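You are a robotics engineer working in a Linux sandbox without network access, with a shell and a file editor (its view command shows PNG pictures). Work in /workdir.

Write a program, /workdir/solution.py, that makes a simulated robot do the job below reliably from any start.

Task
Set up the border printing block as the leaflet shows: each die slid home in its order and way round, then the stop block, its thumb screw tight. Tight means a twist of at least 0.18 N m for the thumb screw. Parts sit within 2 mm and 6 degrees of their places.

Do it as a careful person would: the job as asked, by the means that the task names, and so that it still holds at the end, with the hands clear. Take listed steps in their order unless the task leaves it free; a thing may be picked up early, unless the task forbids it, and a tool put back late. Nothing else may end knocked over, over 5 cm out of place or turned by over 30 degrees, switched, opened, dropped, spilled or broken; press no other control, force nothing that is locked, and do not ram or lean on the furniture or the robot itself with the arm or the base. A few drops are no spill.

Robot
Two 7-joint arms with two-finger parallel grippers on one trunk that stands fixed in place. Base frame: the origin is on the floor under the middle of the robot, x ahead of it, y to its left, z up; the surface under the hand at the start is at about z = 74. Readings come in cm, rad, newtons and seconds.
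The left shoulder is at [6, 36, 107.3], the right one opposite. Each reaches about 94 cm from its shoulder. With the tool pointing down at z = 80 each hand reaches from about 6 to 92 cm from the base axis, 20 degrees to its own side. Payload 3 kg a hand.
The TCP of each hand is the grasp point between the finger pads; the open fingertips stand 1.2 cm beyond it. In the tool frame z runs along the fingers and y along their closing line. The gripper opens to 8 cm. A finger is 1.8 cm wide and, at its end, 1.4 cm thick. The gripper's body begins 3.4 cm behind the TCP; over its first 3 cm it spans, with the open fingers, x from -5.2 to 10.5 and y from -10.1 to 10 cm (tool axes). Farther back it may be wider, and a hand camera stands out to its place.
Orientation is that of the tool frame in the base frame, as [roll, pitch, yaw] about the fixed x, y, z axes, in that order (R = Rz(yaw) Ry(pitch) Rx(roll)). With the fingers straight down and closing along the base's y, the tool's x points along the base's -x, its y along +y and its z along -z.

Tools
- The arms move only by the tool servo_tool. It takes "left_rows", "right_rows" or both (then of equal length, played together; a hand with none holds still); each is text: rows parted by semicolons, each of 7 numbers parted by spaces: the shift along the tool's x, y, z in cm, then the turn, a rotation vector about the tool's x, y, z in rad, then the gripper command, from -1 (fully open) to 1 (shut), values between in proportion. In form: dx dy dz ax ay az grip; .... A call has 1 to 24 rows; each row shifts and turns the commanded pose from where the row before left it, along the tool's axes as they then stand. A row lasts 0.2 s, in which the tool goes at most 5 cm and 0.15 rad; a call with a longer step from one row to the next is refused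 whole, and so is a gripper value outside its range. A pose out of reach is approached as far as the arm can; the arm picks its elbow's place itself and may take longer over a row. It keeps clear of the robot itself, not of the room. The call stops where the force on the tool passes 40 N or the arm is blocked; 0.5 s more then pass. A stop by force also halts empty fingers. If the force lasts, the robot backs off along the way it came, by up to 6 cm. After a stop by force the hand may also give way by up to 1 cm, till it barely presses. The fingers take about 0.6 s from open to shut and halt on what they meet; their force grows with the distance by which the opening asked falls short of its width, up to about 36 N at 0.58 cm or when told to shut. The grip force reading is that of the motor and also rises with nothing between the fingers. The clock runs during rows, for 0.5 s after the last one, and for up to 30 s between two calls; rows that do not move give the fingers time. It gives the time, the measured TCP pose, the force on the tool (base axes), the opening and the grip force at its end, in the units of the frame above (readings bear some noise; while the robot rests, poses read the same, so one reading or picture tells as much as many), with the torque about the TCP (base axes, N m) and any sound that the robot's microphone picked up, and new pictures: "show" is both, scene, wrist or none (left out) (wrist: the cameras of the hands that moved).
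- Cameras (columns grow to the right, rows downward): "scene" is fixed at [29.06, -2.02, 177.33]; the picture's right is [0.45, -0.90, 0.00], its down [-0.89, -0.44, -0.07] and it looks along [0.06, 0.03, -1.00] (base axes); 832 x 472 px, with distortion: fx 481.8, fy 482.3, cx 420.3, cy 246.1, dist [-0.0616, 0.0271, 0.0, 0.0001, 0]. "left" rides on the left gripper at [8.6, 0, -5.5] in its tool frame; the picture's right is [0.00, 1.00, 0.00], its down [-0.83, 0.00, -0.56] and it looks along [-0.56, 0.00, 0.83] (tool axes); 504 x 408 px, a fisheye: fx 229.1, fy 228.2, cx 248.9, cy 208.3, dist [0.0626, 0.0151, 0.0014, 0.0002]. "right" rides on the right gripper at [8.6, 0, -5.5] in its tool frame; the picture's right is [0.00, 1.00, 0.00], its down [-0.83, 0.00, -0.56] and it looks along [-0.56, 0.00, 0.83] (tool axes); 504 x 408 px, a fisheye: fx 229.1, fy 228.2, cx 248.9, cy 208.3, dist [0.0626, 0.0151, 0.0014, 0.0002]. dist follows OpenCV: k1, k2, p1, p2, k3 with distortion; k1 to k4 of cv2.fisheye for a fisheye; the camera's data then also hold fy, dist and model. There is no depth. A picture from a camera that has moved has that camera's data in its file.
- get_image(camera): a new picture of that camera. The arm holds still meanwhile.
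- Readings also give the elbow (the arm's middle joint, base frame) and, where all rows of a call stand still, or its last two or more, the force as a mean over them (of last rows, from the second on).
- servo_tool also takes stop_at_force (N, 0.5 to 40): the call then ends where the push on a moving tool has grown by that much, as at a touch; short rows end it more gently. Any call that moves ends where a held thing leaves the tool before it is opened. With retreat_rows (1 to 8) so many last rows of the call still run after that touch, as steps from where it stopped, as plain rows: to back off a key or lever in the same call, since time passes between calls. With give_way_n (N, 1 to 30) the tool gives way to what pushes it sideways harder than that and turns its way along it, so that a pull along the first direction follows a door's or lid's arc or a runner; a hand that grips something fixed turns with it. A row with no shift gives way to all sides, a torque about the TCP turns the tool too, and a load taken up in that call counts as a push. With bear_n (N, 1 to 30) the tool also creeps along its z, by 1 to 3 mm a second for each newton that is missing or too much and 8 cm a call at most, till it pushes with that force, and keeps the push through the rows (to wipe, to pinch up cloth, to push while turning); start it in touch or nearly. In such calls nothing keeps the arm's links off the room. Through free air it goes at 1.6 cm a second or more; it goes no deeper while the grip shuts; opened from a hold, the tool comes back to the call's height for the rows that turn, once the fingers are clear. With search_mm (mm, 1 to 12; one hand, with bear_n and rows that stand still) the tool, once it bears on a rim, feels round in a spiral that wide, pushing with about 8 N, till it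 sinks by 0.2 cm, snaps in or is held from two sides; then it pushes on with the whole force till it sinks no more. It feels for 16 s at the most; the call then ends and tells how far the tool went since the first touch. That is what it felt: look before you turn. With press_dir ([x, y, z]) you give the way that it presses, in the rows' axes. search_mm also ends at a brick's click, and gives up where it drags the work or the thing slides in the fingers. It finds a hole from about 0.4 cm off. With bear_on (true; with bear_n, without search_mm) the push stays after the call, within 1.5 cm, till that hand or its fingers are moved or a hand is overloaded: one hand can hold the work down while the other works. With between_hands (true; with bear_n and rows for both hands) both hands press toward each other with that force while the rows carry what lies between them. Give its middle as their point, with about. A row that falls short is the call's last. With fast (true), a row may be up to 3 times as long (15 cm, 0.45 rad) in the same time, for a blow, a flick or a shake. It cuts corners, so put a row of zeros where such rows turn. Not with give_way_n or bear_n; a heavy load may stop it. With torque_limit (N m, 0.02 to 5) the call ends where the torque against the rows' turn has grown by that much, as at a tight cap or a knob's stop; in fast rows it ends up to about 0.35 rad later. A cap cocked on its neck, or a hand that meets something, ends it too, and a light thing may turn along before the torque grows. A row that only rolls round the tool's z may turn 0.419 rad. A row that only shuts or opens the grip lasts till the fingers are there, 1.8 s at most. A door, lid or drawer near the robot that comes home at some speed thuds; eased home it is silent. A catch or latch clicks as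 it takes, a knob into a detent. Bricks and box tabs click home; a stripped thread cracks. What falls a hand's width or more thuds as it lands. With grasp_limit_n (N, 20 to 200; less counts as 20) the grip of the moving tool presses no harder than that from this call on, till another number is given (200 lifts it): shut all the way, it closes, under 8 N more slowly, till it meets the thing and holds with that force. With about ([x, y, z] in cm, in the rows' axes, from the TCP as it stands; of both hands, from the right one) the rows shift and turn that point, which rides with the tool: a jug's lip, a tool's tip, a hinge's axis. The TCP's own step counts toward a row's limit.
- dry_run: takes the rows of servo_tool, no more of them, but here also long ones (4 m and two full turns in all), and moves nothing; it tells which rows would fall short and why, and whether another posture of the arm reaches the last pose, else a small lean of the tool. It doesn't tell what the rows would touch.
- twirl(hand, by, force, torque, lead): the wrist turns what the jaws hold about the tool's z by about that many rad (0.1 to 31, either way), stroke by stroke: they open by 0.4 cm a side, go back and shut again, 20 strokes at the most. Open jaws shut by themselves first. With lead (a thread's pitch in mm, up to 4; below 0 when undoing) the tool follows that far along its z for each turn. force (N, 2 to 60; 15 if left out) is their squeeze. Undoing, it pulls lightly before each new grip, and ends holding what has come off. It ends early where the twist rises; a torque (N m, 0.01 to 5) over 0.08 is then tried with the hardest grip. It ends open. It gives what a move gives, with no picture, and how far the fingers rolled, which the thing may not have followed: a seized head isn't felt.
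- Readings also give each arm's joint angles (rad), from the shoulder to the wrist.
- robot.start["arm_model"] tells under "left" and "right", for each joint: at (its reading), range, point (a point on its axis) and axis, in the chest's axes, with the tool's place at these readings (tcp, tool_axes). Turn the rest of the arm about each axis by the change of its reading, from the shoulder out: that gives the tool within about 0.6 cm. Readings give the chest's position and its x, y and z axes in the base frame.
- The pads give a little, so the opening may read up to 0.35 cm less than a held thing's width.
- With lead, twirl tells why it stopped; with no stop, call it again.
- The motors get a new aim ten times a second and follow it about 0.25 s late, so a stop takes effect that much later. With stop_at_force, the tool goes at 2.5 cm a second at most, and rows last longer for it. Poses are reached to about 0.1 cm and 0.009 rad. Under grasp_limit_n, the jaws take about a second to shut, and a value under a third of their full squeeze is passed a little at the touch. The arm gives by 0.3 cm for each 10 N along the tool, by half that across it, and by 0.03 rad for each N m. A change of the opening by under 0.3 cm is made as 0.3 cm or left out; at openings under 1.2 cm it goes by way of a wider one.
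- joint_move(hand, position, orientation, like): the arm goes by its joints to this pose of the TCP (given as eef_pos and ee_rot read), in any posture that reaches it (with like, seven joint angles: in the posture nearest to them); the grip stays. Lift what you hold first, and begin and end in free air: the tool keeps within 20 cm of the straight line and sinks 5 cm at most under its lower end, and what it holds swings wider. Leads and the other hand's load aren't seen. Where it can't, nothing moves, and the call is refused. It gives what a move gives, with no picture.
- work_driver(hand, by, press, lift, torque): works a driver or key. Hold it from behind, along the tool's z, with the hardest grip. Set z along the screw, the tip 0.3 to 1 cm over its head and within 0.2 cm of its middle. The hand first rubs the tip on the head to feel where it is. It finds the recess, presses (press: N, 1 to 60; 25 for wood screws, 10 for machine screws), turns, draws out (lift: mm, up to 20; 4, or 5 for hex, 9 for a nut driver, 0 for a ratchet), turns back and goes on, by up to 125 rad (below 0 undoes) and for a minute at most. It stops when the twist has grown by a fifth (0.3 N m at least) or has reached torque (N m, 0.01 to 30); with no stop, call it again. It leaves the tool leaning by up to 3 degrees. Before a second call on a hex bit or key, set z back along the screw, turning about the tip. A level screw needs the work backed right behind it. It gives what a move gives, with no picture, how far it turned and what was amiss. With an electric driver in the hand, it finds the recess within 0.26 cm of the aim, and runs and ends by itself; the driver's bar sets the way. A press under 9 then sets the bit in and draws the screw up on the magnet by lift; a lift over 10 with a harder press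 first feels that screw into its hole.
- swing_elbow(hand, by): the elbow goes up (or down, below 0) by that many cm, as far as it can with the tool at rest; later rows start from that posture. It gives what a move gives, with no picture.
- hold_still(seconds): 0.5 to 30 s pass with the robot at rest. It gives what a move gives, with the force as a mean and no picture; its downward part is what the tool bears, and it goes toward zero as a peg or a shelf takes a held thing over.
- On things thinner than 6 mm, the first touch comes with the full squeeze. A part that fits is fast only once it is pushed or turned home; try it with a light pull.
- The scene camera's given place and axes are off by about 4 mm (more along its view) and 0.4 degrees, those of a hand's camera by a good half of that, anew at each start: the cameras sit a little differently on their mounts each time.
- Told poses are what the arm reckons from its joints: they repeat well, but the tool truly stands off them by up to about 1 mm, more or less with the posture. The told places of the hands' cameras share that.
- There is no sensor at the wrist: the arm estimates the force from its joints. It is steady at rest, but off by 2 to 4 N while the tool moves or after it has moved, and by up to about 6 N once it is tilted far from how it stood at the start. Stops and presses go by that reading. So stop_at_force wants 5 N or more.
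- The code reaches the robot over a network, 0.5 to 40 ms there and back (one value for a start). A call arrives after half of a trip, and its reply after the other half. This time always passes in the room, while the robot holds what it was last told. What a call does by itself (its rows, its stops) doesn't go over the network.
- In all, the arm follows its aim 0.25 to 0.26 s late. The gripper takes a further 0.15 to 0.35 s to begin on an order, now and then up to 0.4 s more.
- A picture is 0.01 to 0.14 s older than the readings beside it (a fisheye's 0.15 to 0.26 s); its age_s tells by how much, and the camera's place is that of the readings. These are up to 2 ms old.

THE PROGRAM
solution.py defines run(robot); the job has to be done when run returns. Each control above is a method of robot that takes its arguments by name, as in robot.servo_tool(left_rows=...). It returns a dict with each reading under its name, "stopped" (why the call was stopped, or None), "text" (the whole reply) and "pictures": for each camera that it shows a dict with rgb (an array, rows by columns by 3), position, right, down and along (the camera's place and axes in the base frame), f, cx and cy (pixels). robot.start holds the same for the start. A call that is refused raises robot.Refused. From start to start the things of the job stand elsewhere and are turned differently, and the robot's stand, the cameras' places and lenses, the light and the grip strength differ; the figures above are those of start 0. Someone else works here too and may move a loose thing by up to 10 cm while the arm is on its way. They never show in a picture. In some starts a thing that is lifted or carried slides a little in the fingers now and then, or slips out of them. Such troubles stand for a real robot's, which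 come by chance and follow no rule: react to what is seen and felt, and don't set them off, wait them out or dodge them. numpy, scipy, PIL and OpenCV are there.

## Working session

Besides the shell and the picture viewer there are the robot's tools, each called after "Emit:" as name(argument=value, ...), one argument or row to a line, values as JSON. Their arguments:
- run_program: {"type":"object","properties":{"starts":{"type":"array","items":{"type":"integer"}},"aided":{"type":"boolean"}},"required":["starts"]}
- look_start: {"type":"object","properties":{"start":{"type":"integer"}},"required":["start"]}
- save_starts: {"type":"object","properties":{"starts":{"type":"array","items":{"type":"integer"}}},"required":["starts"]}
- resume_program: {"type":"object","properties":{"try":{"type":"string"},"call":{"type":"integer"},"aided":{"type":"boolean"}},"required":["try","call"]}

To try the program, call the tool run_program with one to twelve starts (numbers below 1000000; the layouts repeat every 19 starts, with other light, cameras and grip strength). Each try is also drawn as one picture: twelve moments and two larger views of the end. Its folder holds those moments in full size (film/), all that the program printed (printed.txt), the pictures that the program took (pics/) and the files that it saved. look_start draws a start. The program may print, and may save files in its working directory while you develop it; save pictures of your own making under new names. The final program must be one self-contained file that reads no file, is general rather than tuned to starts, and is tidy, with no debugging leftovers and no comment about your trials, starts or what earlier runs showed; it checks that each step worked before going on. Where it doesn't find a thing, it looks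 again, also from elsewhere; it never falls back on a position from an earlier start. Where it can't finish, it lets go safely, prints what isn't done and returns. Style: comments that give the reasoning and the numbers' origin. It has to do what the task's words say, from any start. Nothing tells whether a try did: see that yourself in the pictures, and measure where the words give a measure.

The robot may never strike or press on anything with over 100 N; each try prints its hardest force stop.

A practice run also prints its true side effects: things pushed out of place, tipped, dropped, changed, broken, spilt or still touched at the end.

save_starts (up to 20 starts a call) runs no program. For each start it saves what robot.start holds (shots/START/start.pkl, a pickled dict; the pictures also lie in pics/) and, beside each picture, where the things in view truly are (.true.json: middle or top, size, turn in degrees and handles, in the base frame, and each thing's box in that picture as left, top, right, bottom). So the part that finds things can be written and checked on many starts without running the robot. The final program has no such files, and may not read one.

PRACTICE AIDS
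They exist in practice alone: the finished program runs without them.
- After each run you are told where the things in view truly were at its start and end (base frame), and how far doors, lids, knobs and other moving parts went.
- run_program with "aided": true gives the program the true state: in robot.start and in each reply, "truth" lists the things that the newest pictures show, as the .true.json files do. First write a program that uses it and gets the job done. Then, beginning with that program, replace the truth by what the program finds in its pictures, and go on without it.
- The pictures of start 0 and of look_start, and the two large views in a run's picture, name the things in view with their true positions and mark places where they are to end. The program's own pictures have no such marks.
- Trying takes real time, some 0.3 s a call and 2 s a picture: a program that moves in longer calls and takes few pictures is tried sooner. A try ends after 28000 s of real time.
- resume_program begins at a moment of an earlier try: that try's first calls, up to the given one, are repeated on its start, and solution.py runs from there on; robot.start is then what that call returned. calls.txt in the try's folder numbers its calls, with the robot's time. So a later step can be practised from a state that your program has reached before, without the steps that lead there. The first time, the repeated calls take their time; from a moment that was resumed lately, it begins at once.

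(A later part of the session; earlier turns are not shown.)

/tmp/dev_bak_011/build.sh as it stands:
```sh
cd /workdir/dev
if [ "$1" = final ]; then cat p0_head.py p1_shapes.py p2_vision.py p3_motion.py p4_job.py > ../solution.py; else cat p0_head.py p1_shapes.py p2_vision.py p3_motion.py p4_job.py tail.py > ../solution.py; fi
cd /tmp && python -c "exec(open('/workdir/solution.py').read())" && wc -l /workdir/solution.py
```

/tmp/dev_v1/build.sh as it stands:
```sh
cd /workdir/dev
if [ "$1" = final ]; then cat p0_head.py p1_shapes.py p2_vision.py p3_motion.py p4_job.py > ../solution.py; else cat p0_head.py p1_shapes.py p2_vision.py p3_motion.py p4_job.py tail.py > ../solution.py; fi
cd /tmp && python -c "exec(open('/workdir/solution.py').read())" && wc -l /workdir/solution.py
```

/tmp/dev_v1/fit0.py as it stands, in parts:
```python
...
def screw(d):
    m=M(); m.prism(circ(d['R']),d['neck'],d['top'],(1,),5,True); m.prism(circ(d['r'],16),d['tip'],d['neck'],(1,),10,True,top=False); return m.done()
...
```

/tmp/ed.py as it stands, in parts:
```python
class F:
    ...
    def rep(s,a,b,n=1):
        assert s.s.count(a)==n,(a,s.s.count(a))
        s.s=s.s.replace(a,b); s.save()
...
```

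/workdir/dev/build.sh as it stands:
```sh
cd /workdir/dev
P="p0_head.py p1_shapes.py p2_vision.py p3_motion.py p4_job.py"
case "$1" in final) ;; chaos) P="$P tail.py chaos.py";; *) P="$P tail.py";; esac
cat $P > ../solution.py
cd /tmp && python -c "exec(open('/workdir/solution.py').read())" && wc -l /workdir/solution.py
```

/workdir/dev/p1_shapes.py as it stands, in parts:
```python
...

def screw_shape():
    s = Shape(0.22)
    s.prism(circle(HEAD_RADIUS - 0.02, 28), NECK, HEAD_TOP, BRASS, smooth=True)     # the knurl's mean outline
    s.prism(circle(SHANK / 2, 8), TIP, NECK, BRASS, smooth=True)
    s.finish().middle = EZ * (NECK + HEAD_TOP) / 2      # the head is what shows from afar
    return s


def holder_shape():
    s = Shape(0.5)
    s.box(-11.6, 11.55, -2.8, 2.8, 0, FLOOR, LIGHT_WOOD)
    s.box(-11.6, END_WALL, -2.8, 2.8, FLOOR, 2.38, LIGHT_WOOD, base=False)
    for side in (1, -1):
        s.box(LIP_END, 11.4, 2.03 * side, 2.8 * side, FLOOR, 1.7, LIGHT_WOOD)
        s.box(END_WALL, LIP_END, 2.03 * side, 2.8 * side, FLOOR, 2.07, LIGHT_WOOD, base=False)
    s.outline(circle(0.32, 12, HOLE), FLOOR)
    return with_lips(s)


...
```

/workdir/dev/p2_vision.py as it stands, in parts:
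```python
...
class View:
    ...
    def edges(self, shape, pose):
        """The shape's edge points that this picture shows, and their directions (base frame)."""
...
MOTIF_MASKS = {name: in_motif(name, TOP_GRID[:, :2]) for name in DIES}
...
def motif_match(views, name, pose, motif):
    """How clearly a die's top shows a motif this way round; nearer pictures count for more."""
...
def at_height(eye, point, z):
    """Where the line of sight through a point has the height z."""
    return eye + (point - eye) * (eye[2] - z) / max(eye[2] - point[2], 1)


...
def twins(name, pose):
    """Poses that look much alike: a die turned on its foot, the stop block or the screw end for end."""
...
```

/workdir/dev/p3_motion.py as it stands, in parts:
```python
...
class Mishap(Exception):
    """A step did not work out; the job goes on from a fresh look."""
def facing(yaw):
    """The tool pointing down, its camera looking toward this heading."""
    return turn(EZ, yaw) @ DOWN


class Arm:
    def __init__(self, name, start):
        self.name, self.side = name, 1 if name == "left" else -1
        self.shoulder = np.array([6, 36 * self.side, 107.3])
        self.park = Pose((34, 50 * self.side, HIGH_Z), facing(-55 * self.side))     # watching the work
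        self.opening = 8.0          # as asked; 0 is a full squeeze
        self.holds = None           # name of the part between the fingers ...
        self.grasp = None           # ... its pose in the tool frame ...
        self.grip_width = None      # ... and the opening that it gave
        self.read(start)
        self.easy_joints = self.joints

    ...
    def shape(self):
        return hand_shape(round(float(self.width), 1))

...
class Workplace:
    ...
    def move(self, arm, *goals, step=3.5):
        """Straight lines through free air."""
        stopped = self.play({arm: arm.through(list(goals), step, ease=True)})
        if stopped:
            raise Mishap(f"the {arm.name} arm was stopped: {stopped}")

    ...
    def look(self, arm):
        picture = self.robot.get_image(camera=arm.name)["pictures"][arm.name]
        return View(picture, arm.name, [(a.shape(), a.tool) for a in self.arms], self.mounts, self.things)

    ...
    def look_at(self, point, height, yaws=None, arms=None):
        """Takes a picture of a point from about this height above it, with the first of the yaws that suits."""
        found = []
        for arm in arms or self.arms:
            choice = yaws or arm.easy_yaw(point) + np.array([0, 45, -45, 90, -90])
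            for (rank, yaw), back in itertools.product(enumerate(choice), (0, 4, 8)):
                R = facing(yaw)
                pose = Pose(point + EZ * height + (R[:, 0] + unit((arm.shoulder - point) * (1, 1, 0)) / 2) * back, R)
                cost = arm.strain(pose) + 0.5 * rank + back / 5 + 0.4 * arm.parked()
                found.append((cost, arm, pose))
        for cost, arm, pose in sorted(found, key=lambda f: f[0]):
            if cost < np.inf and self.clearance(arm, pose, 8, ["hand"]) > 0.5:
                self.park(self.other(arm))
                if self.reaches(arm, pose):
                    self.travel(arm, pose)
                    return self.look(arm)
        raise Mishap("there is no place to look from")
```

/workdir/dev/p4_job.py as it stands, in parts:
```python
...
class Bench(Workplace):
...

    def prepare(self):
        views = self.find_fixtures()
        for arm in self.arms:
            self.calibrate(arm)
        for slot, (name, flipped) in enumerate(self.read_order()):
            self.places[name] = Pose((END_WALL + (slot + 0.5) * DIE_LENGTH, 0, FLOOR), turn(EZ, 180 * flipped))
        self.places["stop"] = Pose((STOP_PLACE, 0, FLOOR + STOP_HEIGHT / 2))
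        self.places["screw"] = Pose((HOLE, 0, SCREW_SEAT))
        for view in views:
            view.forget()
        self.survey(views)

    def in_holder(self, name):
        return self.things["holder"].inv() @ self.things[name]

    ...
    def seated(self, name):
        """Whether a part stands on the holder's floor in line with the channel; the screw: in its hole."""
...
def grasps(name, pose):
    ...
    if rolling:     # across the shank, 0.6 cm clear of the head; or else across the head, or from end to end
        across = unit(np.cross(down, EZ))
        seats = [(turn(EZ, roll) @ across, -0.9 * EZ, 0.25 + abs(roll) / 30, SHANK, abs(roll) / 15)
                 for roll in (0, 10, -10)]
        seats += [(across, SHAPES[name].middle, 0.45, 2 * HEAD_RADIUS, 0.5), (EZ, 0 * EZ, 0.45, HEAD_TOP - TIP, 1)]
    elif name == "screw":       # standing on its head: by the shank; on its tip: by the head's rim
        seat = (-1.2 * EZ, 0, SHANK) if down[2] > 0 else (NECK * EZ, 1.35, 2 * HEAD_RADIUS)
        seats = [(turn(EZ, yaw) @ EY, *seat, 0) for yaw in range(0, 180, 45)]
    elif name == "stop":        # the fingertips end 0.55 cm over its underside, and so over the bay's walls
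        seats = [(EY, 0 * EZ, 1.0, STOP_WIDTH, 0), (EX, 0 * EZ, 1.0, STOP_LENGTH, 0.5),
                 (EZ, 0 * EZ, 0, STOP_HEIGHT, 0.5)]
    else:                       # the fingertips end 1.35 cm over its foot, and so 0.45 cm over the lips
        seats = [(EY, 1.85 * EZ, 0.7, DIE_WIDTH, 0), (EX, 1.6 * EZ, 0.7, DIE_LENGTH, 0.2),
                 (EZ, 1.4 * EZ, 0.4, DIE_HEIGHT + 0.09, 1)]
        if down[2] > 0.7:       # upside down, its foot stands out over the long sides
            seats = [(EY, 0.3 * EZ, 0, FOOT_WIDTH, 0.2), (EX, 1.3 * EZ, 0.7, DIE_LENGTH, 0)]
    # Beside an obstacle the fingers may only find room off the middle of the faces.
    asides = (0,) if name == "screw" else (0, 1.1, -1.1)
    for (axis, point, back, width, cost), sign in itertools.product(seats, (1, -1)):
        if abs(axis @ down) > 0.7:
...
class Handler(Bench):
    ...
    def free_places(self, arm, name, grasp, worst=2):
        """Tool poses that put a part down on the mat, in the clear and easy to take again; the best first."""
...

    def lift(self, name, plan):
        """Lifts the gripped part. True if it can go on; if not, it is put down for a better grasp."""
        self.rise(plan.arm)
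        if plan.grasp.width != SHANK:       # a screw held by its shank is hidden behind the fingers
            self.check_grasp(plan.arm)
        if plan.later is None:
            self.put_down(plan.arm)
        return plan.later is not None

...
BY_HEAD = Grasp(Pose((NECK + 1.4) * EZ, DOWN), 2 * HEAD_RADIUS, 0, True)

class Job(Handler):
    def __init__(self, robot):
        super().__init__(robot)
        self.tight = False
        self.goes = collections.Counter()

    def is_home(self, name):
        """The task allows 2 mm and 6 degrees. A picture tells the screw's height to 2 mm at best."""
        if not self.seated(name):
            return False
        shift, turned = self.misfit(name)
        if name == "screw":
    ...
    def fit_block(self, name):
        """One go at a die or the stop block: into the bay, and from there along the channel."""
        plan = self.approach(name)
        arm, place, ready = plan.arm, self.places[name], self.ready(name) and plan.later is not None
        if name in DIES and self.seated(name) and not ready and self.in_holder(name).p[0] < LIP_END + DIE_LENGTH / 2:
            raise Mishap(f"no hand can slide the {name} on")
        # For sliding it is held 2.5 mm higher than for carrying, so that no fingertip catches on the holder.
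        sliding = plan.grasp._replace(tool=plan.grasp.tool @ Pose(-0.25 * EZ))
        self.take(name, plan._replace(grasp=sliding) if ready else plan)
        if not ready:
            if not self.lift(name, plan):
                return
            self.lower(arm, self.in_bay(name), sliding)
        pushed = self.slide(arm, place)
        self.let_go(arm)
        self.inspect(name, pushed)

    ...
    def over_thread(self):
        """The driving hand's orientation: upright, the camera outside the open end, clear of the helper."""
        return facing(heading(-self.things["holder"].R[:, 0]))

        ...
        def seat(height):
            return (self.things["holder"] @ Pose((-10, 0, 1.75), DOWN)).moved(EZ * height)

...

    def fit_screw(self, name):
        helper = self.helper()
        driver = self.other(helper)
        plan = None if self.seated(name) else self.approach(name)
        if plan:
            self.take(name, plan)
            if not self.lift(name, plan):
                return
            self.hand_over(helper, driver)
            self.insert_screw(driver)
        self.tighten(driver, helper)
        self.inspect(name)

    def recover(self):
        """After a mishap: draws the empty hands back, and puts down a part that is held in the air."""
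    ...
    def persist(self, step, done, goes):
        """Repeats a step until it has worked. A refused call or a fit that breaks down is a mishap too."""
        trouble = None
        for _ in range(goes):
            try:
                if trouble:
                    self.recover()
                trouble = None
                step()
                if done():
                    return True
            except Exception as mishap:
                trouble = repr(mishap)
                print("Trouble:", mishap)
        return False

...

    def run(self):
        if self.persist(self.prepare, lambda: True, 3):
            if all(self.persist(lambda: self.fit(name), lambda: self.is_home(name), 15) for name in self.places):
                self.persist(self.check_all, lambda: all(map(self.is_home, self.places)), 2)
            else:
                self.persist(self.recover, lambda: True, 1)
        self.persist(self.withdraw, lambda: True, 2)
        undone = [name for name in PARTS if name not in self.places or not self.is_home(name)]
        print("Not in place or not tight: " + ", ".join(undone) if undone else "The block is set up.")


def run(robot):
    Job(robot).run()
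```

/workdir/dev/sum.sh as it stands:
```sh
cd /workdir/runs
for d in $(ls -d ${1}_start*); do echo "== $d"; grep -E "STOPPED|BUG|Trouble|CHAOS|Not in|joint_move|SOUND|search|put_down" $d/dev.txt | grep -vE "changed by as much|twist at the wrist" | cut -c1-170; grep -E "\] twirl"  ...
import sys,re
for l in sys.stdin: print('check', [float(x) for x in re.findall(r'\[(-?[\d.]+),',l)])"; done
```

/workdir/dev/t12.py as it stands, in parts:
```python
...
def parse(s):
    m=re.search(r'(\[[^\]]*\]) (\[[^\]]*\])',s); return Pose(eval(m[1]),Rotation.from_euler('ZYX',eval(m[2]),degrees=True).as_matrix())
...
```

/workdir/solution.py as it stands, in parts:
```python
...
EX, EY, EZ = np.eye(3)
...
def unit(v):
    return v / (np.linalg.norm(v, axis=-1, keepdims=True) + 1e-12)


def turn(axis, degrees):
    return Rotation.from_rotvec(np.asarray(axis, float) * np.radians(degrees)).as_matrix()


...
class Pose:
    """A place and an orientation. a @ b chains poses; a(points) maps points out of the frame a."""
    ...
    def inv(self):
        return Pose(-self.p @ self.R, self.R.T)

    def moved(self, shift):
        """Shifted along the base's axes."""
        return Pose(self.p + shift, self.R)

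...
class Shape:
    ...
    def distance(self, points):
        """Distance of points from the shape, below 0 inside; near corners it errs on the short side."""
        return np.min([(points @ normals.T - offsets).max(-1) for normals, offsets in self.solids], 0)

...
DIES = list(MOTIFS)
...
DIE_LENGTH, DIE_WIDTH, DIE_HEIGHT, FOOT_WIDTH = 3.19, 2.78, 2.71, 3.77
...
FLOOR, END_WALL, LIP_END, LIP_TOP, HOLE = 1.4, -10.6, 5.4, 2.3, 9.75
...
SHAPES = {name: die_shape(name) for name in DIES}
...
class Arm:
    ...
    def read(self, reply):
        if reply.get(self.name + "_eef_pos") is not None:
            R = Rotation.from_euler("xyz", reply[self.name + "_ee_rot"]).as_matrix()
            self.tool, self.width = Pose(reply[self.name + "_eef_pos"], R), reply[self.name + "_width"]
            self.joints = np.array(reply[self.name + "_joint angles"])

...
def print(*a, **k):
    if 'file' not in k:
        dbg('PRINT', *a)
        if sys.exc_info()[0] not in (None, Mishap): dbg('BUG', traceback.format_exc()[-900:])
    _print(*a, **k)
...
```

```bash
cd /workdir/dev; awk 'length > 110 {print FILENAME":"FNR": "length}' p*_*.py | awk -F: '{c[$1]++} END {for (k in c) print k, c[k]}'; awk 'length > 115 {print FILENAME":"FNR": "length" "$0}' p[0-4]_*.py; python -m pyflakes --version 2>/dev/null; sh build.sh final; python - <<'E'
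import ast,re,collections
src=open('/workdir/solution.py').read()
t=ast.parse(src)
names=collections.Counter(re.findall(r'[A-Za-z_][A-Za-z_0-9]*',re.sub(r'#.*','',src)))
for n in ast.walk(t):
    if isinstance(n,(ast.FunctionDef,ast.ClassDef)) and names[n.name]<2: print('unused def',n.name)
    if isinstance(n,ast.Name) and isinstance(n.ctx,ast.Store) and names[n.id]<2: print('unused var',n.id,n.lineno)
    if isinstance(n,ast.Attribute) and isinstance(n.ctx,ast.Store) and names[n.attr]<2: print('unused attr',n.attr,n.lineno)
    if isinstance(n,ast.FunctionDef):
        used={x.id for x in ast.walk(n) if isinstance(x,ast.Name) and isinstance(x.ctx,ast.Load)}
        for a in n.args.args:
            if a.arg not in used and a.arg!='self': print('unused arg',n.name,a.arg)
        for x in ast.walk(n):
            if isinstance(x,ast.Name) and isinstance(x.ctx,ast.Store) and x.id not in used and x.id!='_': print('unused local',n.name,x.id)
E
```

```text
p4_job.py 21
p2_vision.py 13
p1_shapes.py 1
p3_motion.py 5
p2_vision.py:60: 116         return q[..., :2] * (theta * np.polyval(self.lens, theta * theta) / r)[..., None] * self.focal + self.centre
p2_vision.py:429: 117     others = [SHAPES[n].distance(other.inv()(points)).min() for n, other in things.items() if n not in (name, "mat")]
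p2_vision.py:553: 117     places = np.array([at_height(eye, middle + rng.normal(size=3) * 0.7, z) for z in heights]) - turns @ shape.middle
p2_vision.py:574: 118         rivals = (motif_match(views, name, twin, other) for other in set(DIES) - {name} for twin in twins(name, pose))
p2_vision.py:614: 121         upright = np.float32(ndimage.gaussian_filter(1.0 * MOTIF_MASKS[name].reshape(30, 26), 0.7)[..., None] * contrast)
p3_motion.py:72: 120         rows = max(np.linalg.norm(b.p - a.p) / step, (abs(yaw_b - yaw_a) + np.linalg.norm(lean_b - lean_a)) / turn_step)
p3_motion.py:76: 122         return [Pose(a.p + (b.p - a.p) * t, turn(lean_a + (lean_b - lean_a) * t, 1) @ facing(yaw_a + (yaw_b - yaw_a) * t))
p3_motion.py:237: 117                 pose = Pose(point + EZ * height + (R[:, 0] + unit((arm.shoulder - point) * (1, 1, 0)) / 2) * back, R)
p4_job.py:121: 116         return abs(x) < 11 and abs(y) < 0.3 and abs(z - FLOOR) < 0.3 and min(abs(pose.R[0, 0]), pose.R[2, 2]) > 0.99
p4_job.py:324: 118         return place.moved(0.35 * EX) if name == "stop" else Pose((LIP_END + 1.2 + DIE_LENGTH / 2, 0, FLOOR), place.R)
p4_job.py:492: 124         places = (tool for worst in range(3) for tool in itertools.islice(self.free_places(arm, name, arm.grasp, worst), 6))
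p4_job.py:596: 117         if name in DIES and self.seated(name) and not ready and self.in_holder(name).p[0] < LIP_END + DIE_LENGTH / 2:
p4_job.py:651: 119         self.move(giver, giver.tool @ Pose(-2.5 * EZ), (giver.tool @ Pose(-8 * EZ)).moved(EY * 4 * giver.side), step=2)
p4_job.py:713: 118             return Pose(self.things["holder"](self.places["screw"](BY_HEAD.tool.p + height * EZ)), self.over_thread())
2012 /workdir/solution.py
unused def __matmul__
unused def __call__
unused arg lift name
```

```bash
cd /workdir/dev; cp -r /workdir/dev /tmp/dev_backup_0150 2>/dev/null; cat ed.py; cat > p0_head.py <<'E'
"""Sets up the border printing block.

The kit: a wooden holder with a channel that is closed at one end and roofed by two brass lips, five
dies whose feet run under those lips, a stop block for the open bay, and a thumb screw that goes through
the stop block into a thread in the bay's floor. A leaflet shows the dies' order and way round.

The work:
 1. Both hands pass over the table. Their pictures give the mat, the leaflet, the holder and the parts.
 2. Each hand's camera is calibrated on the holder, and the leaflet is read from close by.
 3. Each die is taken by its sides, set into the bay, and slid along the channel to its place.
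 4. The stop block is set into the bay and pushed up to the last die.
 5. The screw lies on its side, so one hand takes it by the shank and offers its head to the other. That
    hand stands it in the hole and turns it tight, while the first one keeps the holder from turning.

There is no depth, so every pose comes from fitting a model of the thing to the hands' pictures: roughly
by its colours, then finely by its edges. Things may be moved, and may slide in the fingers or slip out of
them, so each is measured again right before it is touched and while it is carried. A step that does not
work out raises a Mishap; the hands are then freed, and the part gets another go from a fresh look.

Lengths are in cm and angles in degrees, except for rotation vectors (rad). Poses are in the base frame
unless something else is said.
"""
import collections
import functools
import itertools

import cv2
import numpy as np
from scipy import ndimage
from scipy.spatial.transform import Rotation

E
python - <<'E'
exec(open('/workdir/dev/ed.py').read())
f=F('p2_vision.py')
f.rep('''        return q[..., :2] * (theta * np.polyval(self.lens, theta * theta) / r)[..., None] * self.focal + self.centre
''','''        scale = theta * np.polyval(self.lens, theta * theta) / r
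        return q[..., :2] * scale[..., None] * self.focal + self.centre
''')
f.rep('''    others = [SHAPES[n].distance(other.inv()(points)).min() for n, other in things.items() if n not in (name, "mat")]
''','''    others = [SHAPES[n].distance(other.inv()(points)).min()
              for n, other in things.items() if n not in (name, "mat")]
''')
f.rep('''    places = np.array([at_height(eye, middle + rng.normal(size=3) * 0.7, z) for z in heights]) - turns @ shape.middle
''','''    middles = np.array([at_height(eye, middle + rng.normal(size=3) * 0.7, z) for z in heights])
    places = middles - turns @ shape.middle
''')
f.rep('''        rivals = (motif_match(views, name, twin, other) for other in set(DIES) - {name} for twin in twins(name, pose))
''','''        rivals = (motif_match(views, name, twin, other)
                  for other in set(DIES) - {name} for twin in twins(name, pose))
''')
f.rep('''        upright = np.float32(ndimage.gaussian_filter(1.0 * MOTIF_MASKS[name].reshape(30, 26), 0.7)[..., None] * contrast)
''','''        mask = ndimage.gaussian_filter(1.0 * MOTIF_MASKS[name].reshape(30, 26), 0.7)
        upright = np.float32(mask[..., None] * contrast)
''')
f=F('p3_motion.py')
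f.rep('''        rows = max(np.linalg.norm(b.p - a.p) / step, (abs(yaw_b - yaw_a) + np.linalg.norm(lean_b - lean_a)) / turn_step)
''','''        shift, lean, yaw = b.p - a.p, lean_b - lean_a, yaw_b - yaw_a
        rows = max(np.linalg.norm(shift) / step, (abs(yaw) + np.linalg.norm(lean)) / turn_step)
''')
f.rep('''        return [Pose(a.p + (b.p - a.p) * t, turn(lean_a + (lean_b - lean_a) * t, 1) @ facing(yaw_a + (yaw_b - yaw_a) * t))
''','''        return [Pose(a.p + shift * t, turn(lean_a + lean * t, 1) @ facing(yaw_a + yaw * t))
''')
f.rep('''                R = facing(yaw)
                pose = Pose(point + EZ * height + (R[:, 0] + unit((arm.shoulder - point) * (1, 1, 0)) / 2) * back, R)
''','''                R, homeward = facing(yaw), unit((arm.shoulder - point) * (1, 1, 0))
                pose = Pose(point + EZ * height + (R[:, 0] + homeward / 2) * back, R)
''')
f=F('p4_job.py')
f.rep('''        return abs(x) < 11 and abs(y) < 0.3 and abs(z - FLOOR) < 0.3 and min(abs(pose.R[0, 0]), pose.R[2, 2]) > 0.99
''','''        square = min(abs(pose.R[0, 0]), pose.R[2, 2]) > 0.99        # within 8 degrees
        return square and abs(x) < 11 and abs(y) < 0.3 and abs(z - FLOOR) < 0.3
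''')
f.rep('''        return place.moved(0.35 * EX) if name == "stop" else Pose((LIP_END + 1.2 + DIE_LENGTH / 2, 0, FLOOR), place.R)
''','''        if name == "stop":
            return place.moved(0.35 * EX)
        return Pose((LIP_END + 1.2 + DIE_LENGTH / 2, 0, FLOOR), place.R)
''')
f.rep('''        places = (tool for worst in range(3) for tool in itertools.islice(self.free_places(arm, name, arm.grasp, worst), 6))
''','''        places = (tool for worst in range(3)
                  for tool in itertools.islice(self.free_places(arm, name, arm.grasp, worst), 6))
''')
f.rep('''        if name in DIES and self.seated(name) and not ready and self.in_holder(name).p[0] < LIP_END + DIE_LENGTH / 2:
            raise Mishap(f"no hand can slide the {name} on")
''','''        under_lips = name in DIES and self.seated(name) and self.in_holder(name).p[0] < LIP_END + DIE_LENGTH / 2
        if under_lips and not ready:        # lifting it would lift the holder
            raise Mishap(f"no hand can slide the {name} on")
''')
f.rep('''        self.move(giver, giver.tool @ Pose(-2.5 * EZ), (giver.tool @ Pose(-8 * EZ)).moved(EY * 4 * giver.side), step=2)
''','''        clear = (giver.tool @ Pose(-8 * EZ)).moved(EY * 4 * giver.side)
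        self.move(giver, giver.tool @ Pose(-2.5 * EZ), clear, step=2)
''')
f.rep('''            return Pose(self.things["holder"](self.places["screw"](BY_HEAD.tool.p + height * EZ)), self.over_thread())
''','''            seat = self.things["holder"] @ self.places["screw"]
            return Pose(seat(BY_HEAD.tool.p + height * EZ), self.over_thread())
''')
f.rep('def lift(self, name, plan):','def lift(self, plan):')
s=open('/workdir/dev/p4_job.py').read().replace('self.lift(name, plan)','self.lift(plan)');open('/workdir/dev/p4_job.py','w').write(s)
f=F('p4_job.py')
f.rep('''        trouble = None
        for _ in range(goes):
            try:
                if trouble:
                    self.recover()
                trouble = None
''','''        trouble = False
        for _ in range(goes):
            try:
                if trouble:
                    self.recover()
                trouble = False
''')
f.rep("trouble = repr(mishap)","trouble = True")
E
sh build.sh final; awk 'length > 115 {print FILENAME":"FNR": "length" "$0}' p[0-4]_*.py; grep -n "lift(" p4_job.py; python - <<'E'
import ast
t=ast.parse(open('/workdir/solution.py').read())
print([n.name for n in ast.walk(t) if isinstance(n,(ast.FunctionDef,ast.ClassDef)) and not ast.get_docstring(n) and n.end_lineno-n.lineno>4])
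E
```

```text
class F:
    def __init__(s,p): s.p='/workdir/dev/'+p; s.s=open(s.p).read()
    def rep(s,a,b,n=1):
        assert s.s.count(a)==n,(a,s.s.count(a))
        s.s=s.s.replace(a,b); s.save()
    def between(s,a,b,new):
        """replace from the start of a up to (not including) b"""
        assert s.s.count(a)==1,(a,s.s.count(a))
        i=s.s.index(a); j=s.s.index(b,i+1) if b else len(s.s)
        s.s=s.s[:i]+new+s.s[j:]; s.save()
    def save(s): open(s.p,'w').write(s.s)
2047 /workdir/solution.py
468:    def lift(self, plan):
607:            if not self.lift(plan):
762:            if not self.lift(plan):
['screw_shape', 'holder_shape', 'Arm', 'Job', '__init__', '__init__', 'prepare', 'fit_screw', 'run']
```

```bash
cd /workdir/dev; python - <<'E'
exec(open('/workdir/dev/ed.py').read())
f=F('p1_shapes.py')
f.rep('''def screw_shape():
''','''def screw_shape():
    """Origin in its middle, z from the tip to the knurled head."""
''')
f.rep('''def holder_shape():
''','''def holder_shape():
    """A floor with an end wall; the side walls are high under the lips and low beside the bay."""
''')
f=F('p3_motion.py')
f.rep('''class Arm:
''','''class Arm:
    """One arm: its last readings, what it holds, and which poses suit it."""

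''')
f=F('p4_job.py')
f.rep('''class Job(Handler):
''','''class Job(Handler):
    """Fits the parts one after the other, each checked in a picture before the next is begun."""

''')
f.rep('''    def prepare(self):
''','''    def prepare(self):
        """Finds everything, and works out from the leaflet where each part is to go."""
''')
f.rep('''    def fit_screw(self, name):
''','''    def fit_screw(self, name):
        """One go at the screw. If it already stands in its hole, it only has to be turned."""
''')
f.rep('''    def run(self):
''','''    def run(self):
        """A part that has fallen may need three goes to be stood upright again, hence as many as 15."""
''')
E
sh build.sh final; grep -n -i "truth\|open(\|pickle\|debug\|trial\|earlier\|dbg" ../solution.py
```

```text
2056 /workdir/solution.py
```

Emit:
run_program(
  starts=[77,78,79,80,81,82],
)

```text
start 77: the program ran to its end; ended at 931 s after 423 calls; force stops 0; side effects: none; picture: runs/028_start77/film.png
truly, at the start (base frame, cm): lotus die middle [52.2, -20.6, 76.2], turned 63.0 degrees; fish die middle [68.9, 21.5, 76.2], turned 152.0 degrees; elephant die middle [45.6, -7.7, 76.2], turned -24.0 degrees; leaf die middle [41.3, 9.9, 76.2], turned 71.0 degrees; sun die middle [73.8, 0.5, 76.0], turned -96.0 degrees; stop block middle [51.5, 7.2, 75.5], turned -43.0 degrees; thumb screw middle [45.7, 33.4, 76.1], turned 22.0 degrees; die holder middle [59.5, 11.0, 76.0], turned -90.0 degrees; grey project board middle [56.5, 11.0, 74.4], turned -90.0 degrees; screw rest middle [49.5, 39.0, 75.7], turned -90.0 degrees; printing block leaflet middle [90.5, 10.6, 87.3], turned -83.0 degrees
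truly, at the end (base frame, cm): lotus die middle [59.4, 21.1, 77.6], turned -90.0 degrees; fish die middle [59.4, 17.9, 77.6], turned -90.0 degrees; elephant die middle [59.5, 14.7, 77.6], turned -90.0 degrees; leaf die middle [59.5, 11.5, 77.6], turned -90.0 degrees; sun die middle [59.5, 8.3, 77.6], turned -90.0 degrees; stop block middle [59.4, 3.7, 76.9], turned -91.0 degrees; thumb screw middle [59.4, 2.3, 77.1], turned 65.0 degrees; screw rest middle [49.5, 39.0, 75.7], turned -90.0 degrees
The leaflet shows: lotus, fish, elephant, leaf, sun
The block is set up.

start 78: the program ran to its end; ended at 1120 s after 488 calls; force stops 0; side effects: none; picture: runs/028_start78/film.png
truly, at the start (base frame, cm): lotus die middle [54.8, -21.9, 76.2], turned 46.0 degrees; fish die middle [77.2, 18.6, 76.2], turned -119.0 degrees; elephant die middle [59.1, -14.4, 76.2], turned -1.0 degrees; leaf die middle [75.8, 8.3, 76.2], turned -15.0 degrees; sun die middle [48.3, 38.9, 76.2], turned -71.0 degrees; stop block middle [46.2, -8.5, 75.5], turned 8.0 degrees; thumb screw middle [59.4, 36.9, 76.1], turned -132.0 degrees; screw rest middle [54.5, 34.0, 75.7], turned -90.0 degrees; grey project board middle [61.5, 6.0, 74.4], turned -90.0 degrees; die holder middle [64.5, 6.0, 76.0], turned -90.0 degrees
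truly, at the end (base frame, cm): lotus die middle [64.4, 15.7, 77.6], turned -89.0 degrees; fish die middle [64.4, 12.5, 77.6], turned -89.0 degrees; elephant die middle [64.4, 9.3, 77.6], turned -89.0 degrees; leaf die middle [64.4, 6.0, 77.6], turned -89.0 degrees; sun die middle [64.5, 2.8, 77.6], turned -89.0 degrees; stop block middle [64.5, -1.7, 76.9], turned -89.0 degrees; thumb screw middle [64.5, -3.1, 77.1], turned 19.0 degrees; screw rest middle [54.5, 34.0, 75.7], turned -90.0 degrees
The leaflet shows: lotus, fish, elephant, leaf, sun
Trouble: the screw slipped out
The block is set up.

start 79: the program ran to its end; ended at 996 s after 415 calls; force stops 0; side effects: none; picture: runs/028_start79/film.png
truly, at the start (base frame, cm): lotus die middle [38.2, -35.6, 76.2], turned -104.0 degrees; fish die middle [29.3, 9.9, 76.1], turned -82.0 degrees; elephant die middle [44.2, -25.6, 76.2], turned 155.0 degrees; leaf die middle [38.1, 9.4, 76.2], turned -120.0 degrees; sun die middle [57.4, -3.3, 76.2], turned 117.0 degrees; stop block middle [56.7, -31.5, 75.5], turned -156.0 degrees; thumb screw middle [59.4, 5.1, 76.1], turned 83.0 degrees; printing block leaflet middle [78.2, -5.2, 87.3], turned -84.0 degrees; die holder middle [49.5, -4.0, 76.0], turned -90.0 degrees; screw rest middle [39.5, 24.0, 75.7], turned -90.0 degrees; grey project board middle [46.5, -4.0, 74.4], turned -90.0 degrees
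truly, at the end (base frame, cm): lotus die middle [49.8, 7.2, 77.6], turned -89.0 degrees; fish die middle [49.8, 4.0, 77.6], turned -89.0 degrees; elephant die middle [49.8, 0.8, 77.6], turned -89.0 degrees; leaf die middle [49.9, -2.4, 77.6], turned -89.0 degrees; sun die middle [49.9, -5.6, 77.6], turned 91.0 degrees; stop block middle [50.0, -10.1, 76.9], turned -90.0 degrees; thumb screw middle [50.0, -11.6, 77.1], turned 82.0 degrees; screw rest middle [39.5, 24.0, 75.7], turned -90.0 degrees
The leaflet shows: lotus, fish, elephant, leaf, sun
The block is set up.

start 80: the program ran to its end; ended at 992 s after 432 calls; force stops 0; side effects: none; picture: runs/028_start80/film.png
truly, at the start (base frame, cm): lotus die middle [37.1, -30.9, 76.2], turned 114.0 degrees; fish die middle [54.4, 23.4, 76.2], turned 8.0 degrees; elephant die middle [48.2, -20.9, 76.2], turned -19.0 degrees; leaf die middle [45.8, 11.3, 76.2], turned 167.0 degrees; sun die middle [61.8, 10.2, 76.2], turned 179.0 degrees; stop block middle [57.5, -21.0, 75.5], turned -39.0 degrees; thumb screw middle [32.7, -2.2, 76.1], turned 19.0 degrees; printing block leaflet middle [79.7, -6.1, 87.3], turned -88.0 degrees; die holder middle [49.5, -4.0, 76.0], turned -90.0 degrees; screw rest middle [39.5, 24.0, 75.7], turned -90.0 degrees; grey project board middle [46.5, -4.0, 74.4], turned -90.0 degrees
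truly, at the end (base frame, cm): lotus die middle [49.8, 6.2, 77.6], turned -90.0 degrees; fish die middle [49.8, 3.0, 77.6], turned -90.0 degrees; elephant die middle [49.8, -0.2, 77.6], turned -90.0 degrees; leaf die middle [49.8, -3.4, 77.6], turned -90.0 degrees; sun die middle [49.8, -6.6, 77.6], turned 90.0 degrees; stop block middle [49.9, -11.2, 76.9], turned -91.0 degrees; thumb screw middle [49.8, -12.6, 77.1], turned 85.0 degrees; screw rest middle [39.5, 24.0, 75.7], turned -90.0 degrees
The leaflet shows: lotus, fish, elephant, leaf, sun
The block is set up.

start 81: the program ran to its end; ended at 1017 s after 440 calls; force stops 0; side effects: none; picture: runs/028_start81/film.png
truly, at the start (base frame, cm): lotus die middle [36.1, -23.5, 76.2], turned -46.0 degrees; fish die middle [33.7, 17.9, 76.2], turned 144.0 degrees; elephant die middle [41.3, -15.8, 76.2], turned -108.0 degrees; leaf die middle [55.8, 16.2, 76.2], turned 1.0 degrees; sun die middle [60.3, 26.4, 76.2], turned -87.0 degrees; stop block middle [36.0, 11.5, 75.5], turned -173.0 degrees; thumb screw middle [42.5, 16.7, 76.1], turned -177.0 degrees; die holder middle [49.5, 6.0, 76.0], turned -90.0 degrees; printing block leaflet middle [81.3, 3.5, 87.3], turned -74.0 degrees; grey project board middle [46.5, 6.0, 74.4], turned -90.0 degrees; screw rest middle [39.5, 34.0, 75.7], turned -90.0 degrees
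truly, at the end (base frame, cm): lotus die middle [49.2, 16.1, 77.6], turned -89.0 degrees; fish die middle [49.2, 12.9, 77.6], turned -89.0 degrees; elephant die middle [49.2, 9.7, 77.6], turned -89.0 degrees; leaf die middle [49.3, 6.5, 77.6], turned -89.0 degrees; sun die middle [49.3, 3.3, 77.6], turned -89.0 degrees; stop block middle [49.4, -1.3, 76.9], turned -89.0 degrees; thumb screw middle [49.5, -2.7, 77.1], turned 87.0 degrees; screw rest middle [39.5, 34.0, 75.7], turned -90.0 degrees
The leaflet shows: lotus, fish, elephant, leaf, sun
Trouble: the elephant slipped out
Trouble: the sun has slid too far in the fingers
The block is set up.

start 82: the program ran to its end; ended at 1591 s after 652 calls; force stops 0; side effects: none; picture: runs/028_start82/film.png
truly, at the start (base frame, cm): lotus die middle [50.6, -11.5, 76.2], turned -47.0 degrees; fish die middle [65.9, 6.3, 76.2], turned -103.0 degrees; elephant die middle [48.7, -27.9, 76.2], turned 135.0 degrees; leaf die middle [50.0, -1.6, 76.2], turned 19.0 degrees; sun die middle [40.5, 29.9, 76.2], turned -103.0 degrees; stop block middle [61.7, -17.9, 75.5], turned 90.0 degrees; thumb screw middle [39.5, -4.1, 76.1], turned -60.0 degrees; die holder middle [59.5, 1.0, 76.0], turned -90.0 degrees; screw rest middle [49.5, 29.0, 75.7], turned -90.0 degrees; grey project board middle [56.5, 1.0, 74.4], turned -90.0 degrees; printing block leaflet middle [90.5, -5.3, 87.3], turned -93.0 degrees
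truly, at the end (base frame, cm): lotus die middle [59.8, 11.1, 77.6], turned -91.0 degrees; fish die middle [59.8, 7.9, 77.6], turned -91.0 degrees; elephant die middle [59.7, 4.7, 77.6], turned -91.0 degrees; leaf die middle [59.6, 1.5, 77.6], turned -91.0 degrees; sun die middle [59.6, -1.7, 77.6], turned -91.0 degrees; stop block middle [59.5, -6.3, 76.9], turned -91.0 degrees; thumb screw middle [59.5, -7.7, 77.1], turned 82.0 degrees; screw rest middle [49.5, 29.0, 75.7], turned -90.0 degrees
The leaflet shows: lotus, fish, elephant, leaf, sun
Trouble: the leaf slipped out
The block is set up.
```

```bash
cd /workdir; ls runs | tail -8; ls runs/028_start82 runs/028_start82/film; cat runs/028_start82/printed.txt; awk '{print $4}' runs/028_start82/calls.txt | sort | uniq -c; grep -n twirl runs/028_start8[12]/calls.txt; cmp solution.py runs/028_start82/solution.py && echo same; ls runs/028_start82/pics | wc -l
```

```text
027_start75
027_start76
028_start77
028_start78
028_start79
028_start80
028_start81
028_start82
runs/028_start82:
calls.txt
film
film.png
pics
printed.txt
solution.py

runs/028_start82/film:
00_0s.png
01_58s.png
02_79s.png
03_152s.png
04_216s.png
05_275s.png
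06_444s.png
07_600s.png
08_837s.png
09_1177s.png
10_1365s.png
11_1591s.png
The leaflet shows: lotus, fish, elephant, leaf, sun
Trouble: the leaf slipped out
The block is set up.
    179 dry_run
    135 get_image
    331 servo_tool
      7 twirl
runs/028_start81/calls.txt:400:400 744.5 s twirl
runs/028_start81/calls.txt:404:404 801.1 s twirl
runs/028_start81/calls.txt:408:408 857.4 s twirl
runs/028_start81/calls.txt:412:412 929.4 s twirl
runs/028_start81/calls.txt:415:415 973.9 s twirl
runs/028_start82/calls.txt:557:557 1176.9 s twirl
runs/028_start82/calls.txt:562:562 1228.2 s twirl
runs/028_start82/calls.txt:567:567 1279.5 s twirl
runs/028_start82/calls.txt:572:572 1305.7 s twirl
runs/028_start82/calls.txt:576:576 1365.2 s twirl
runs/028_start82/calls.txt:622:622 1484.3 s twirl
runs/028_start82/calls.txt:626:626 1546.4 s twirl
same
276
```

View /workdir/runs/028_start82/film.png

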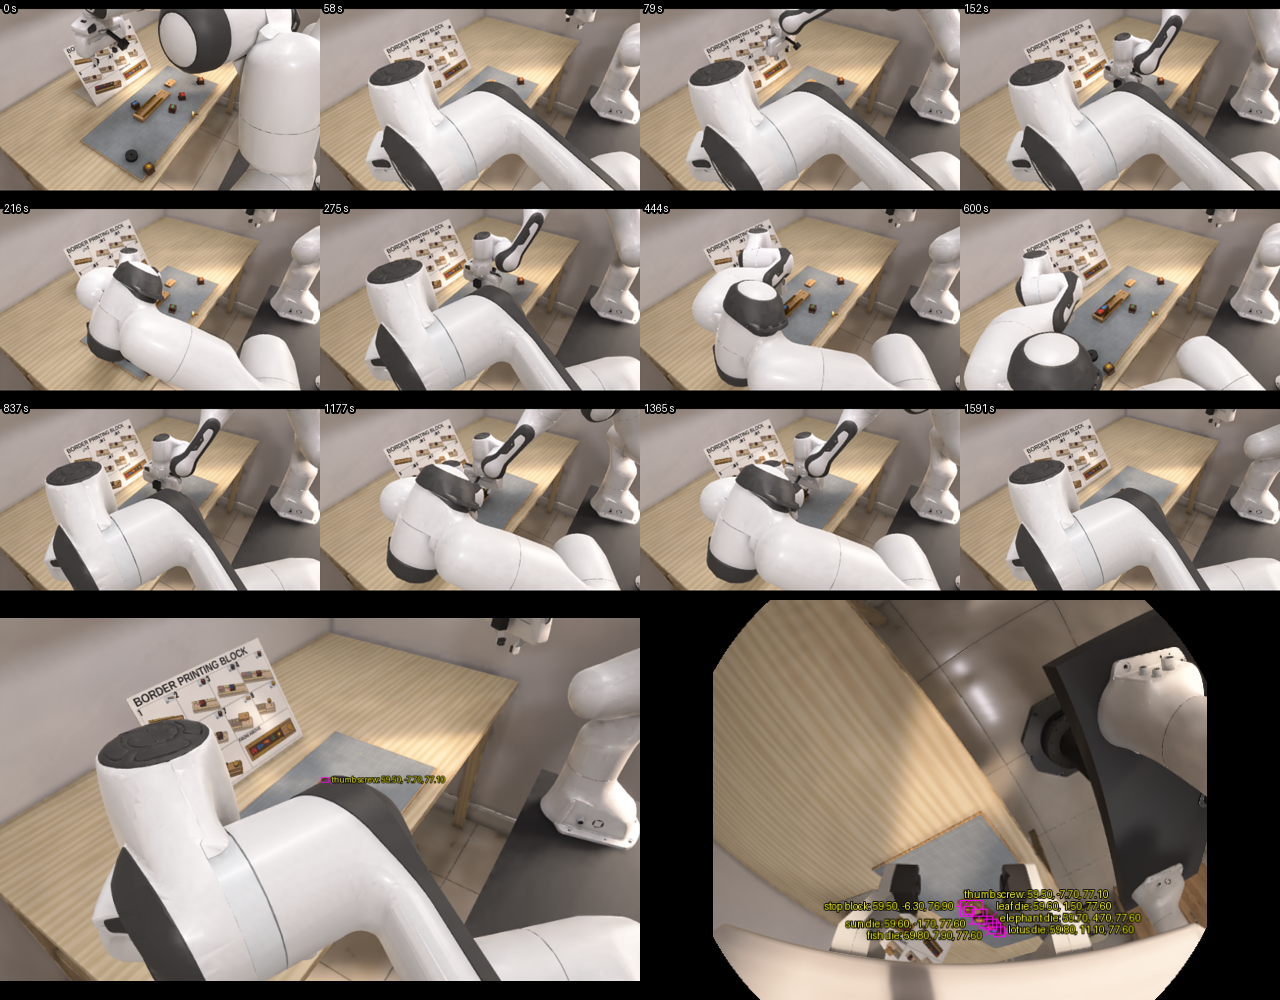

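```bash
cd /workdir; python - <<'E'
import glob,cv2,numpy as np
rows=[]
ims=[]
for s in range(77,83):
    f=sorted(glob.glob(f'runs/028_start{s}/pics/*.png'))
    f=[x for x in f if 'scene' not in x][-1]
    im=cv2.imread(f); cv2.putText(im,str(s),(5,20),0,0.7,(255,255,255),2); ims.append(im[0:330,40:464])
cv2.imwrite('/tmp/o.png',np.vstack([np.hstack(ims[:3]),np.hstack(ims[3:])]))
E
awk 'NR>1 && $2-p>14 {print $0, "gap", $2-p} {p=$2}' runs/028_start82/calls.txt
```

```text
14 36.6 s dry_run gap 21.4
45 110.4 s dry_run gap 30
184 372.1 s dry_run gap 30
192 408.3 s dry_run gap 29.4
200 443.6 s dry_run gap 30
210 485.8 s dry_run gap 30
243 563.5 s dry_run gap 30
251 600.4 s dry_run gap 30
259 635.7 s dry_run gap 30
269 677.9 s dry_run gap 30
557 1176.9 s twirl gap 40.7
562 1228.2 s twirl gap 40.7
567 1279.5 s twirl gap 40.7
572 1305.7 s twirl gap 15.5
576 1365.2 s twirl gap 53.8
622 1484.3 s twirl gap 27.6
626 1546.4 s twirl gap 55.8
```

View /tmp/o.png

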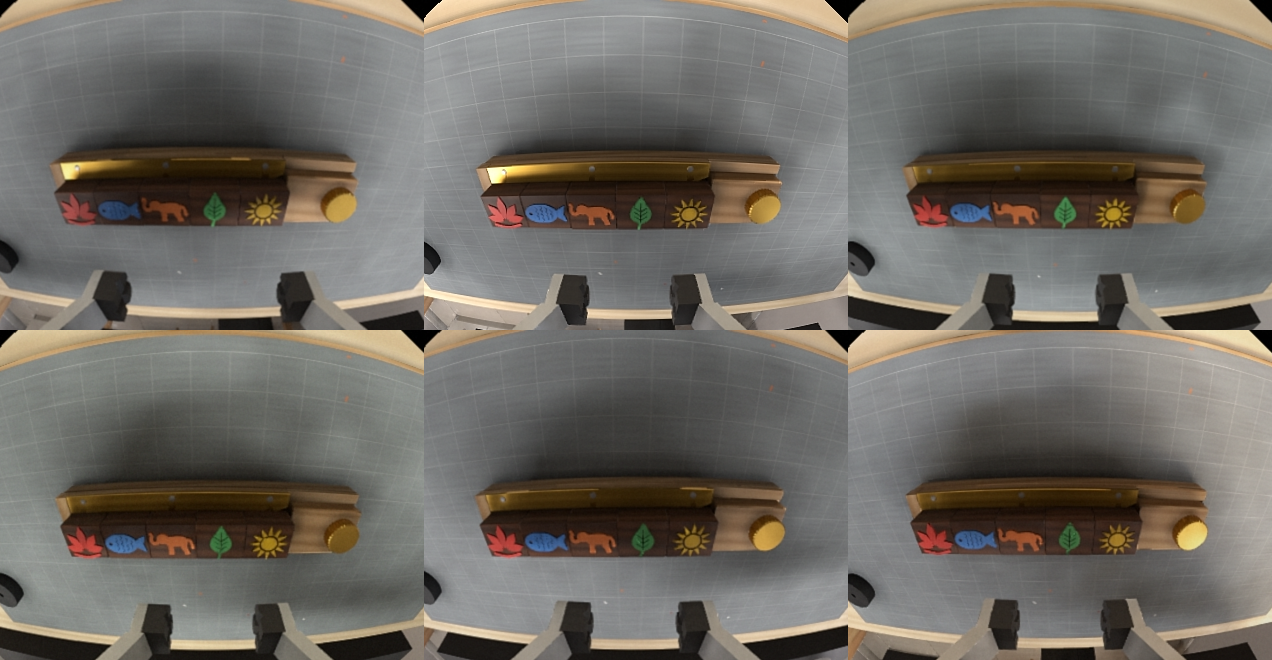

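```bash
cd /workdir; cp solution.py dev/final_028.py; sh dev/build.sh
```

```text
2130 /workdir/solution.py
```

Emit:
run_program(
  starts=[82],
  aided=true,
)

```text
start 82: the program ran to its end; ended at 1275 s after 590 calls; force stops 0; side effects: none; picture: runs/029_start82/film.png
truly, at the start (base frame, cm): lotus die middle [50.6, -11.5, 76.2], turned -47.0 degrees; fish die middle [65.9, 6.3, 76.2], turned -103.0 degrees; elephant die middle [48.7, -27.9, 76.2], turned 135.0 degrees; leaf die middle [50.0, -1.6, 76.2], turned 19.0 degrees; sun die middle [40.5, 29.9, 76.2], turned -103.0 degrees; stop block middle [61.7, -17.9, 75.5], turned 90.0 degrees; thumb screw middle [39.5, -4.1, 76.1], turned -60.0 degrees; die holder middle [59.5, 1.0, 76.0], turned -90.0 degrees; screw rest middle [49.5, 29.0, 75.7], turned -90.0 degrees; grey project board middle [56.5, 1.0, 74.4], turned -90.0 degrees; printing block leaflet middle [90.5, -5.3, 87.3], turned -93.0 degrees
truly, at the end (base frame, cm): lotus die middle [59.7, 11.2, 77.6], turned -91.0 degrees; fish die middle [59.6, 8.0, 77.6], turned -91.0 degrees; elephant die middle [59.6, 4.8, 77.6], turned -91.0 degrees; leaf die middle [59.5, 1.6, 77.6], turned -91.0 degrees; sun die middle [59.5, -1.6, 77.6], turned -91.0 degrees; stop block middle [59.5, -6.2, 76.9], turned -91.0 degrees; thumb screw middle [59.4, -7.6, 77.1], turned 87.0 degrees; screw rest middle [49.5, 29.0, 75.7], turned -90.0 degrees
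The leaflet shows: lotus, fish, elephant, leaf, sun
Trouble: the fish slipped out
Trouble: the fish slipped out
The block is set up.
clock 1275.0 calls 590 views 117
```

```bash
cd /workdir; ls runs/028_start82/pics | head -8; grep get_image runs/028_start82/calls.txt | awk '{printf "%d:%s(%d) ", NR, $1, $2}' | cut -c1-1500; sh dev/sum.sh 029
```

```text
000_left.json
000_left.png
000_right.json
000_right.png
000_scene.json
000_scene.png
002_left.json
002_left.png
1:2(2) 2:3(2) 3:5(5) 4:6(5) 5:8(8) 6:9(8) 7:11(11) 8:12(11) 9:17(41) 10:21(46) 11:25(51) 12:31(63) 13:35(67) 14:39(72) 15:44(80) 16:49(114) 17:53(118) 18:59(130) 19:62(134) 20:64(136) 21:71(148) 22:74(154) 23:78(163) 24:81(169) 25:84(176) 26:93(190) 27:101(203) 28:105(208) 29:111(221) 30:127(246) 31:131(250) 32:137(262) 33:140(267) 34:142(269) 35:149(281) 36:152(287) 37:156(296) 38:159(303) 39:168(318) 40:172(329) 41:173(329) 42:175(332) 43:176(332) 44:178(335) 45:179(335) 46:181(338) 47:182(338) 48:187(376) 49:191(378) 50:195(411) 51:199(413) 52:205(453) 53:209(455) 54:213(488) 55:217(491) 56:222(497) 57:226(502) 58:231(521) 59:232(521) 60:234(523) 61:235(523) 62:237(526) 63:238(526) 64:240(529) 65:241(529) 66:246(567) 67:250(570) 68:254(603) 69:258(605) 70:264(645) 71:268(647) 72:272(680) 73:276(683) 74:281(690) 75:285(695) 76:291(708) 77:294(714) 78:296(716) 79:303(728) 80:306(735) 81:309(741) 82:318(756) 83:323(762) 84:327(766) 85:332(774) 86:336(778) 87:342(790) 88:351(801) 89:355(805) 90:361(818) 91:364(822) 92:366(825) 93:372(834) 94:375(840) 95:378(847) 96:386(859) 97:393(869) 98:397(873) 99:403(886) 100:406(890) 101:408(893) 102:415(905) 103:423(918) 104:430(930) 105:434(934) 106:440(945) 107:444(953) 108:446(956) 109:452(966) 110:460(977) 111:467(989) 112:474(996) 113:494(1026) 114:498(1030) 115:511(1052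) 116:514(1055) 117:522(1072) 118:525(1075) 119:527(1078) 120:546(1114) 121:551(1124) 122:592(1395) 123:596(1405) 124:597(1405) 125:599(1408) 126:600(1408) 127:602(1
== 029_start82
[117 229] put_down  (0.2s)
[138 259] STOPPED servo_tool stopped in row 11 (right hand): the held thing left the tool; the commanded pose is now th [[0.7, -0.4, -0.2], 4.56, [2.2, -1.7, -0.7], 0.0]
[138 259] PRINT Trouble: the fish slipped out
[178 372] put_down  (0.2s)
[202 406] STOPPED servo_tool stopped in row 8 (right hand): the held thing left the tool; the commanded pose is now the [[0.0, 0.2, -1.2], 4.58, [-0.2, -0.8, 0.0], 0.0]
[202 406] PRINT Trouble: the fish slipped out
[297 631] search  (174.5s)
[487 932] put_down  (0.2s)
[561 1213] STOPPED twirl it turns too hard, or the strokes slip, at about 0.26 N m [[-2.7, 0.2, -2.6], 5.6, [1.1, -0.1, -1.3], 3.88]
12.497 12.497 12.497 4.276 0.297 
check [-0.03, -0.01, 0.01, 0.05, 0.05, 0.06, 0.07]
```

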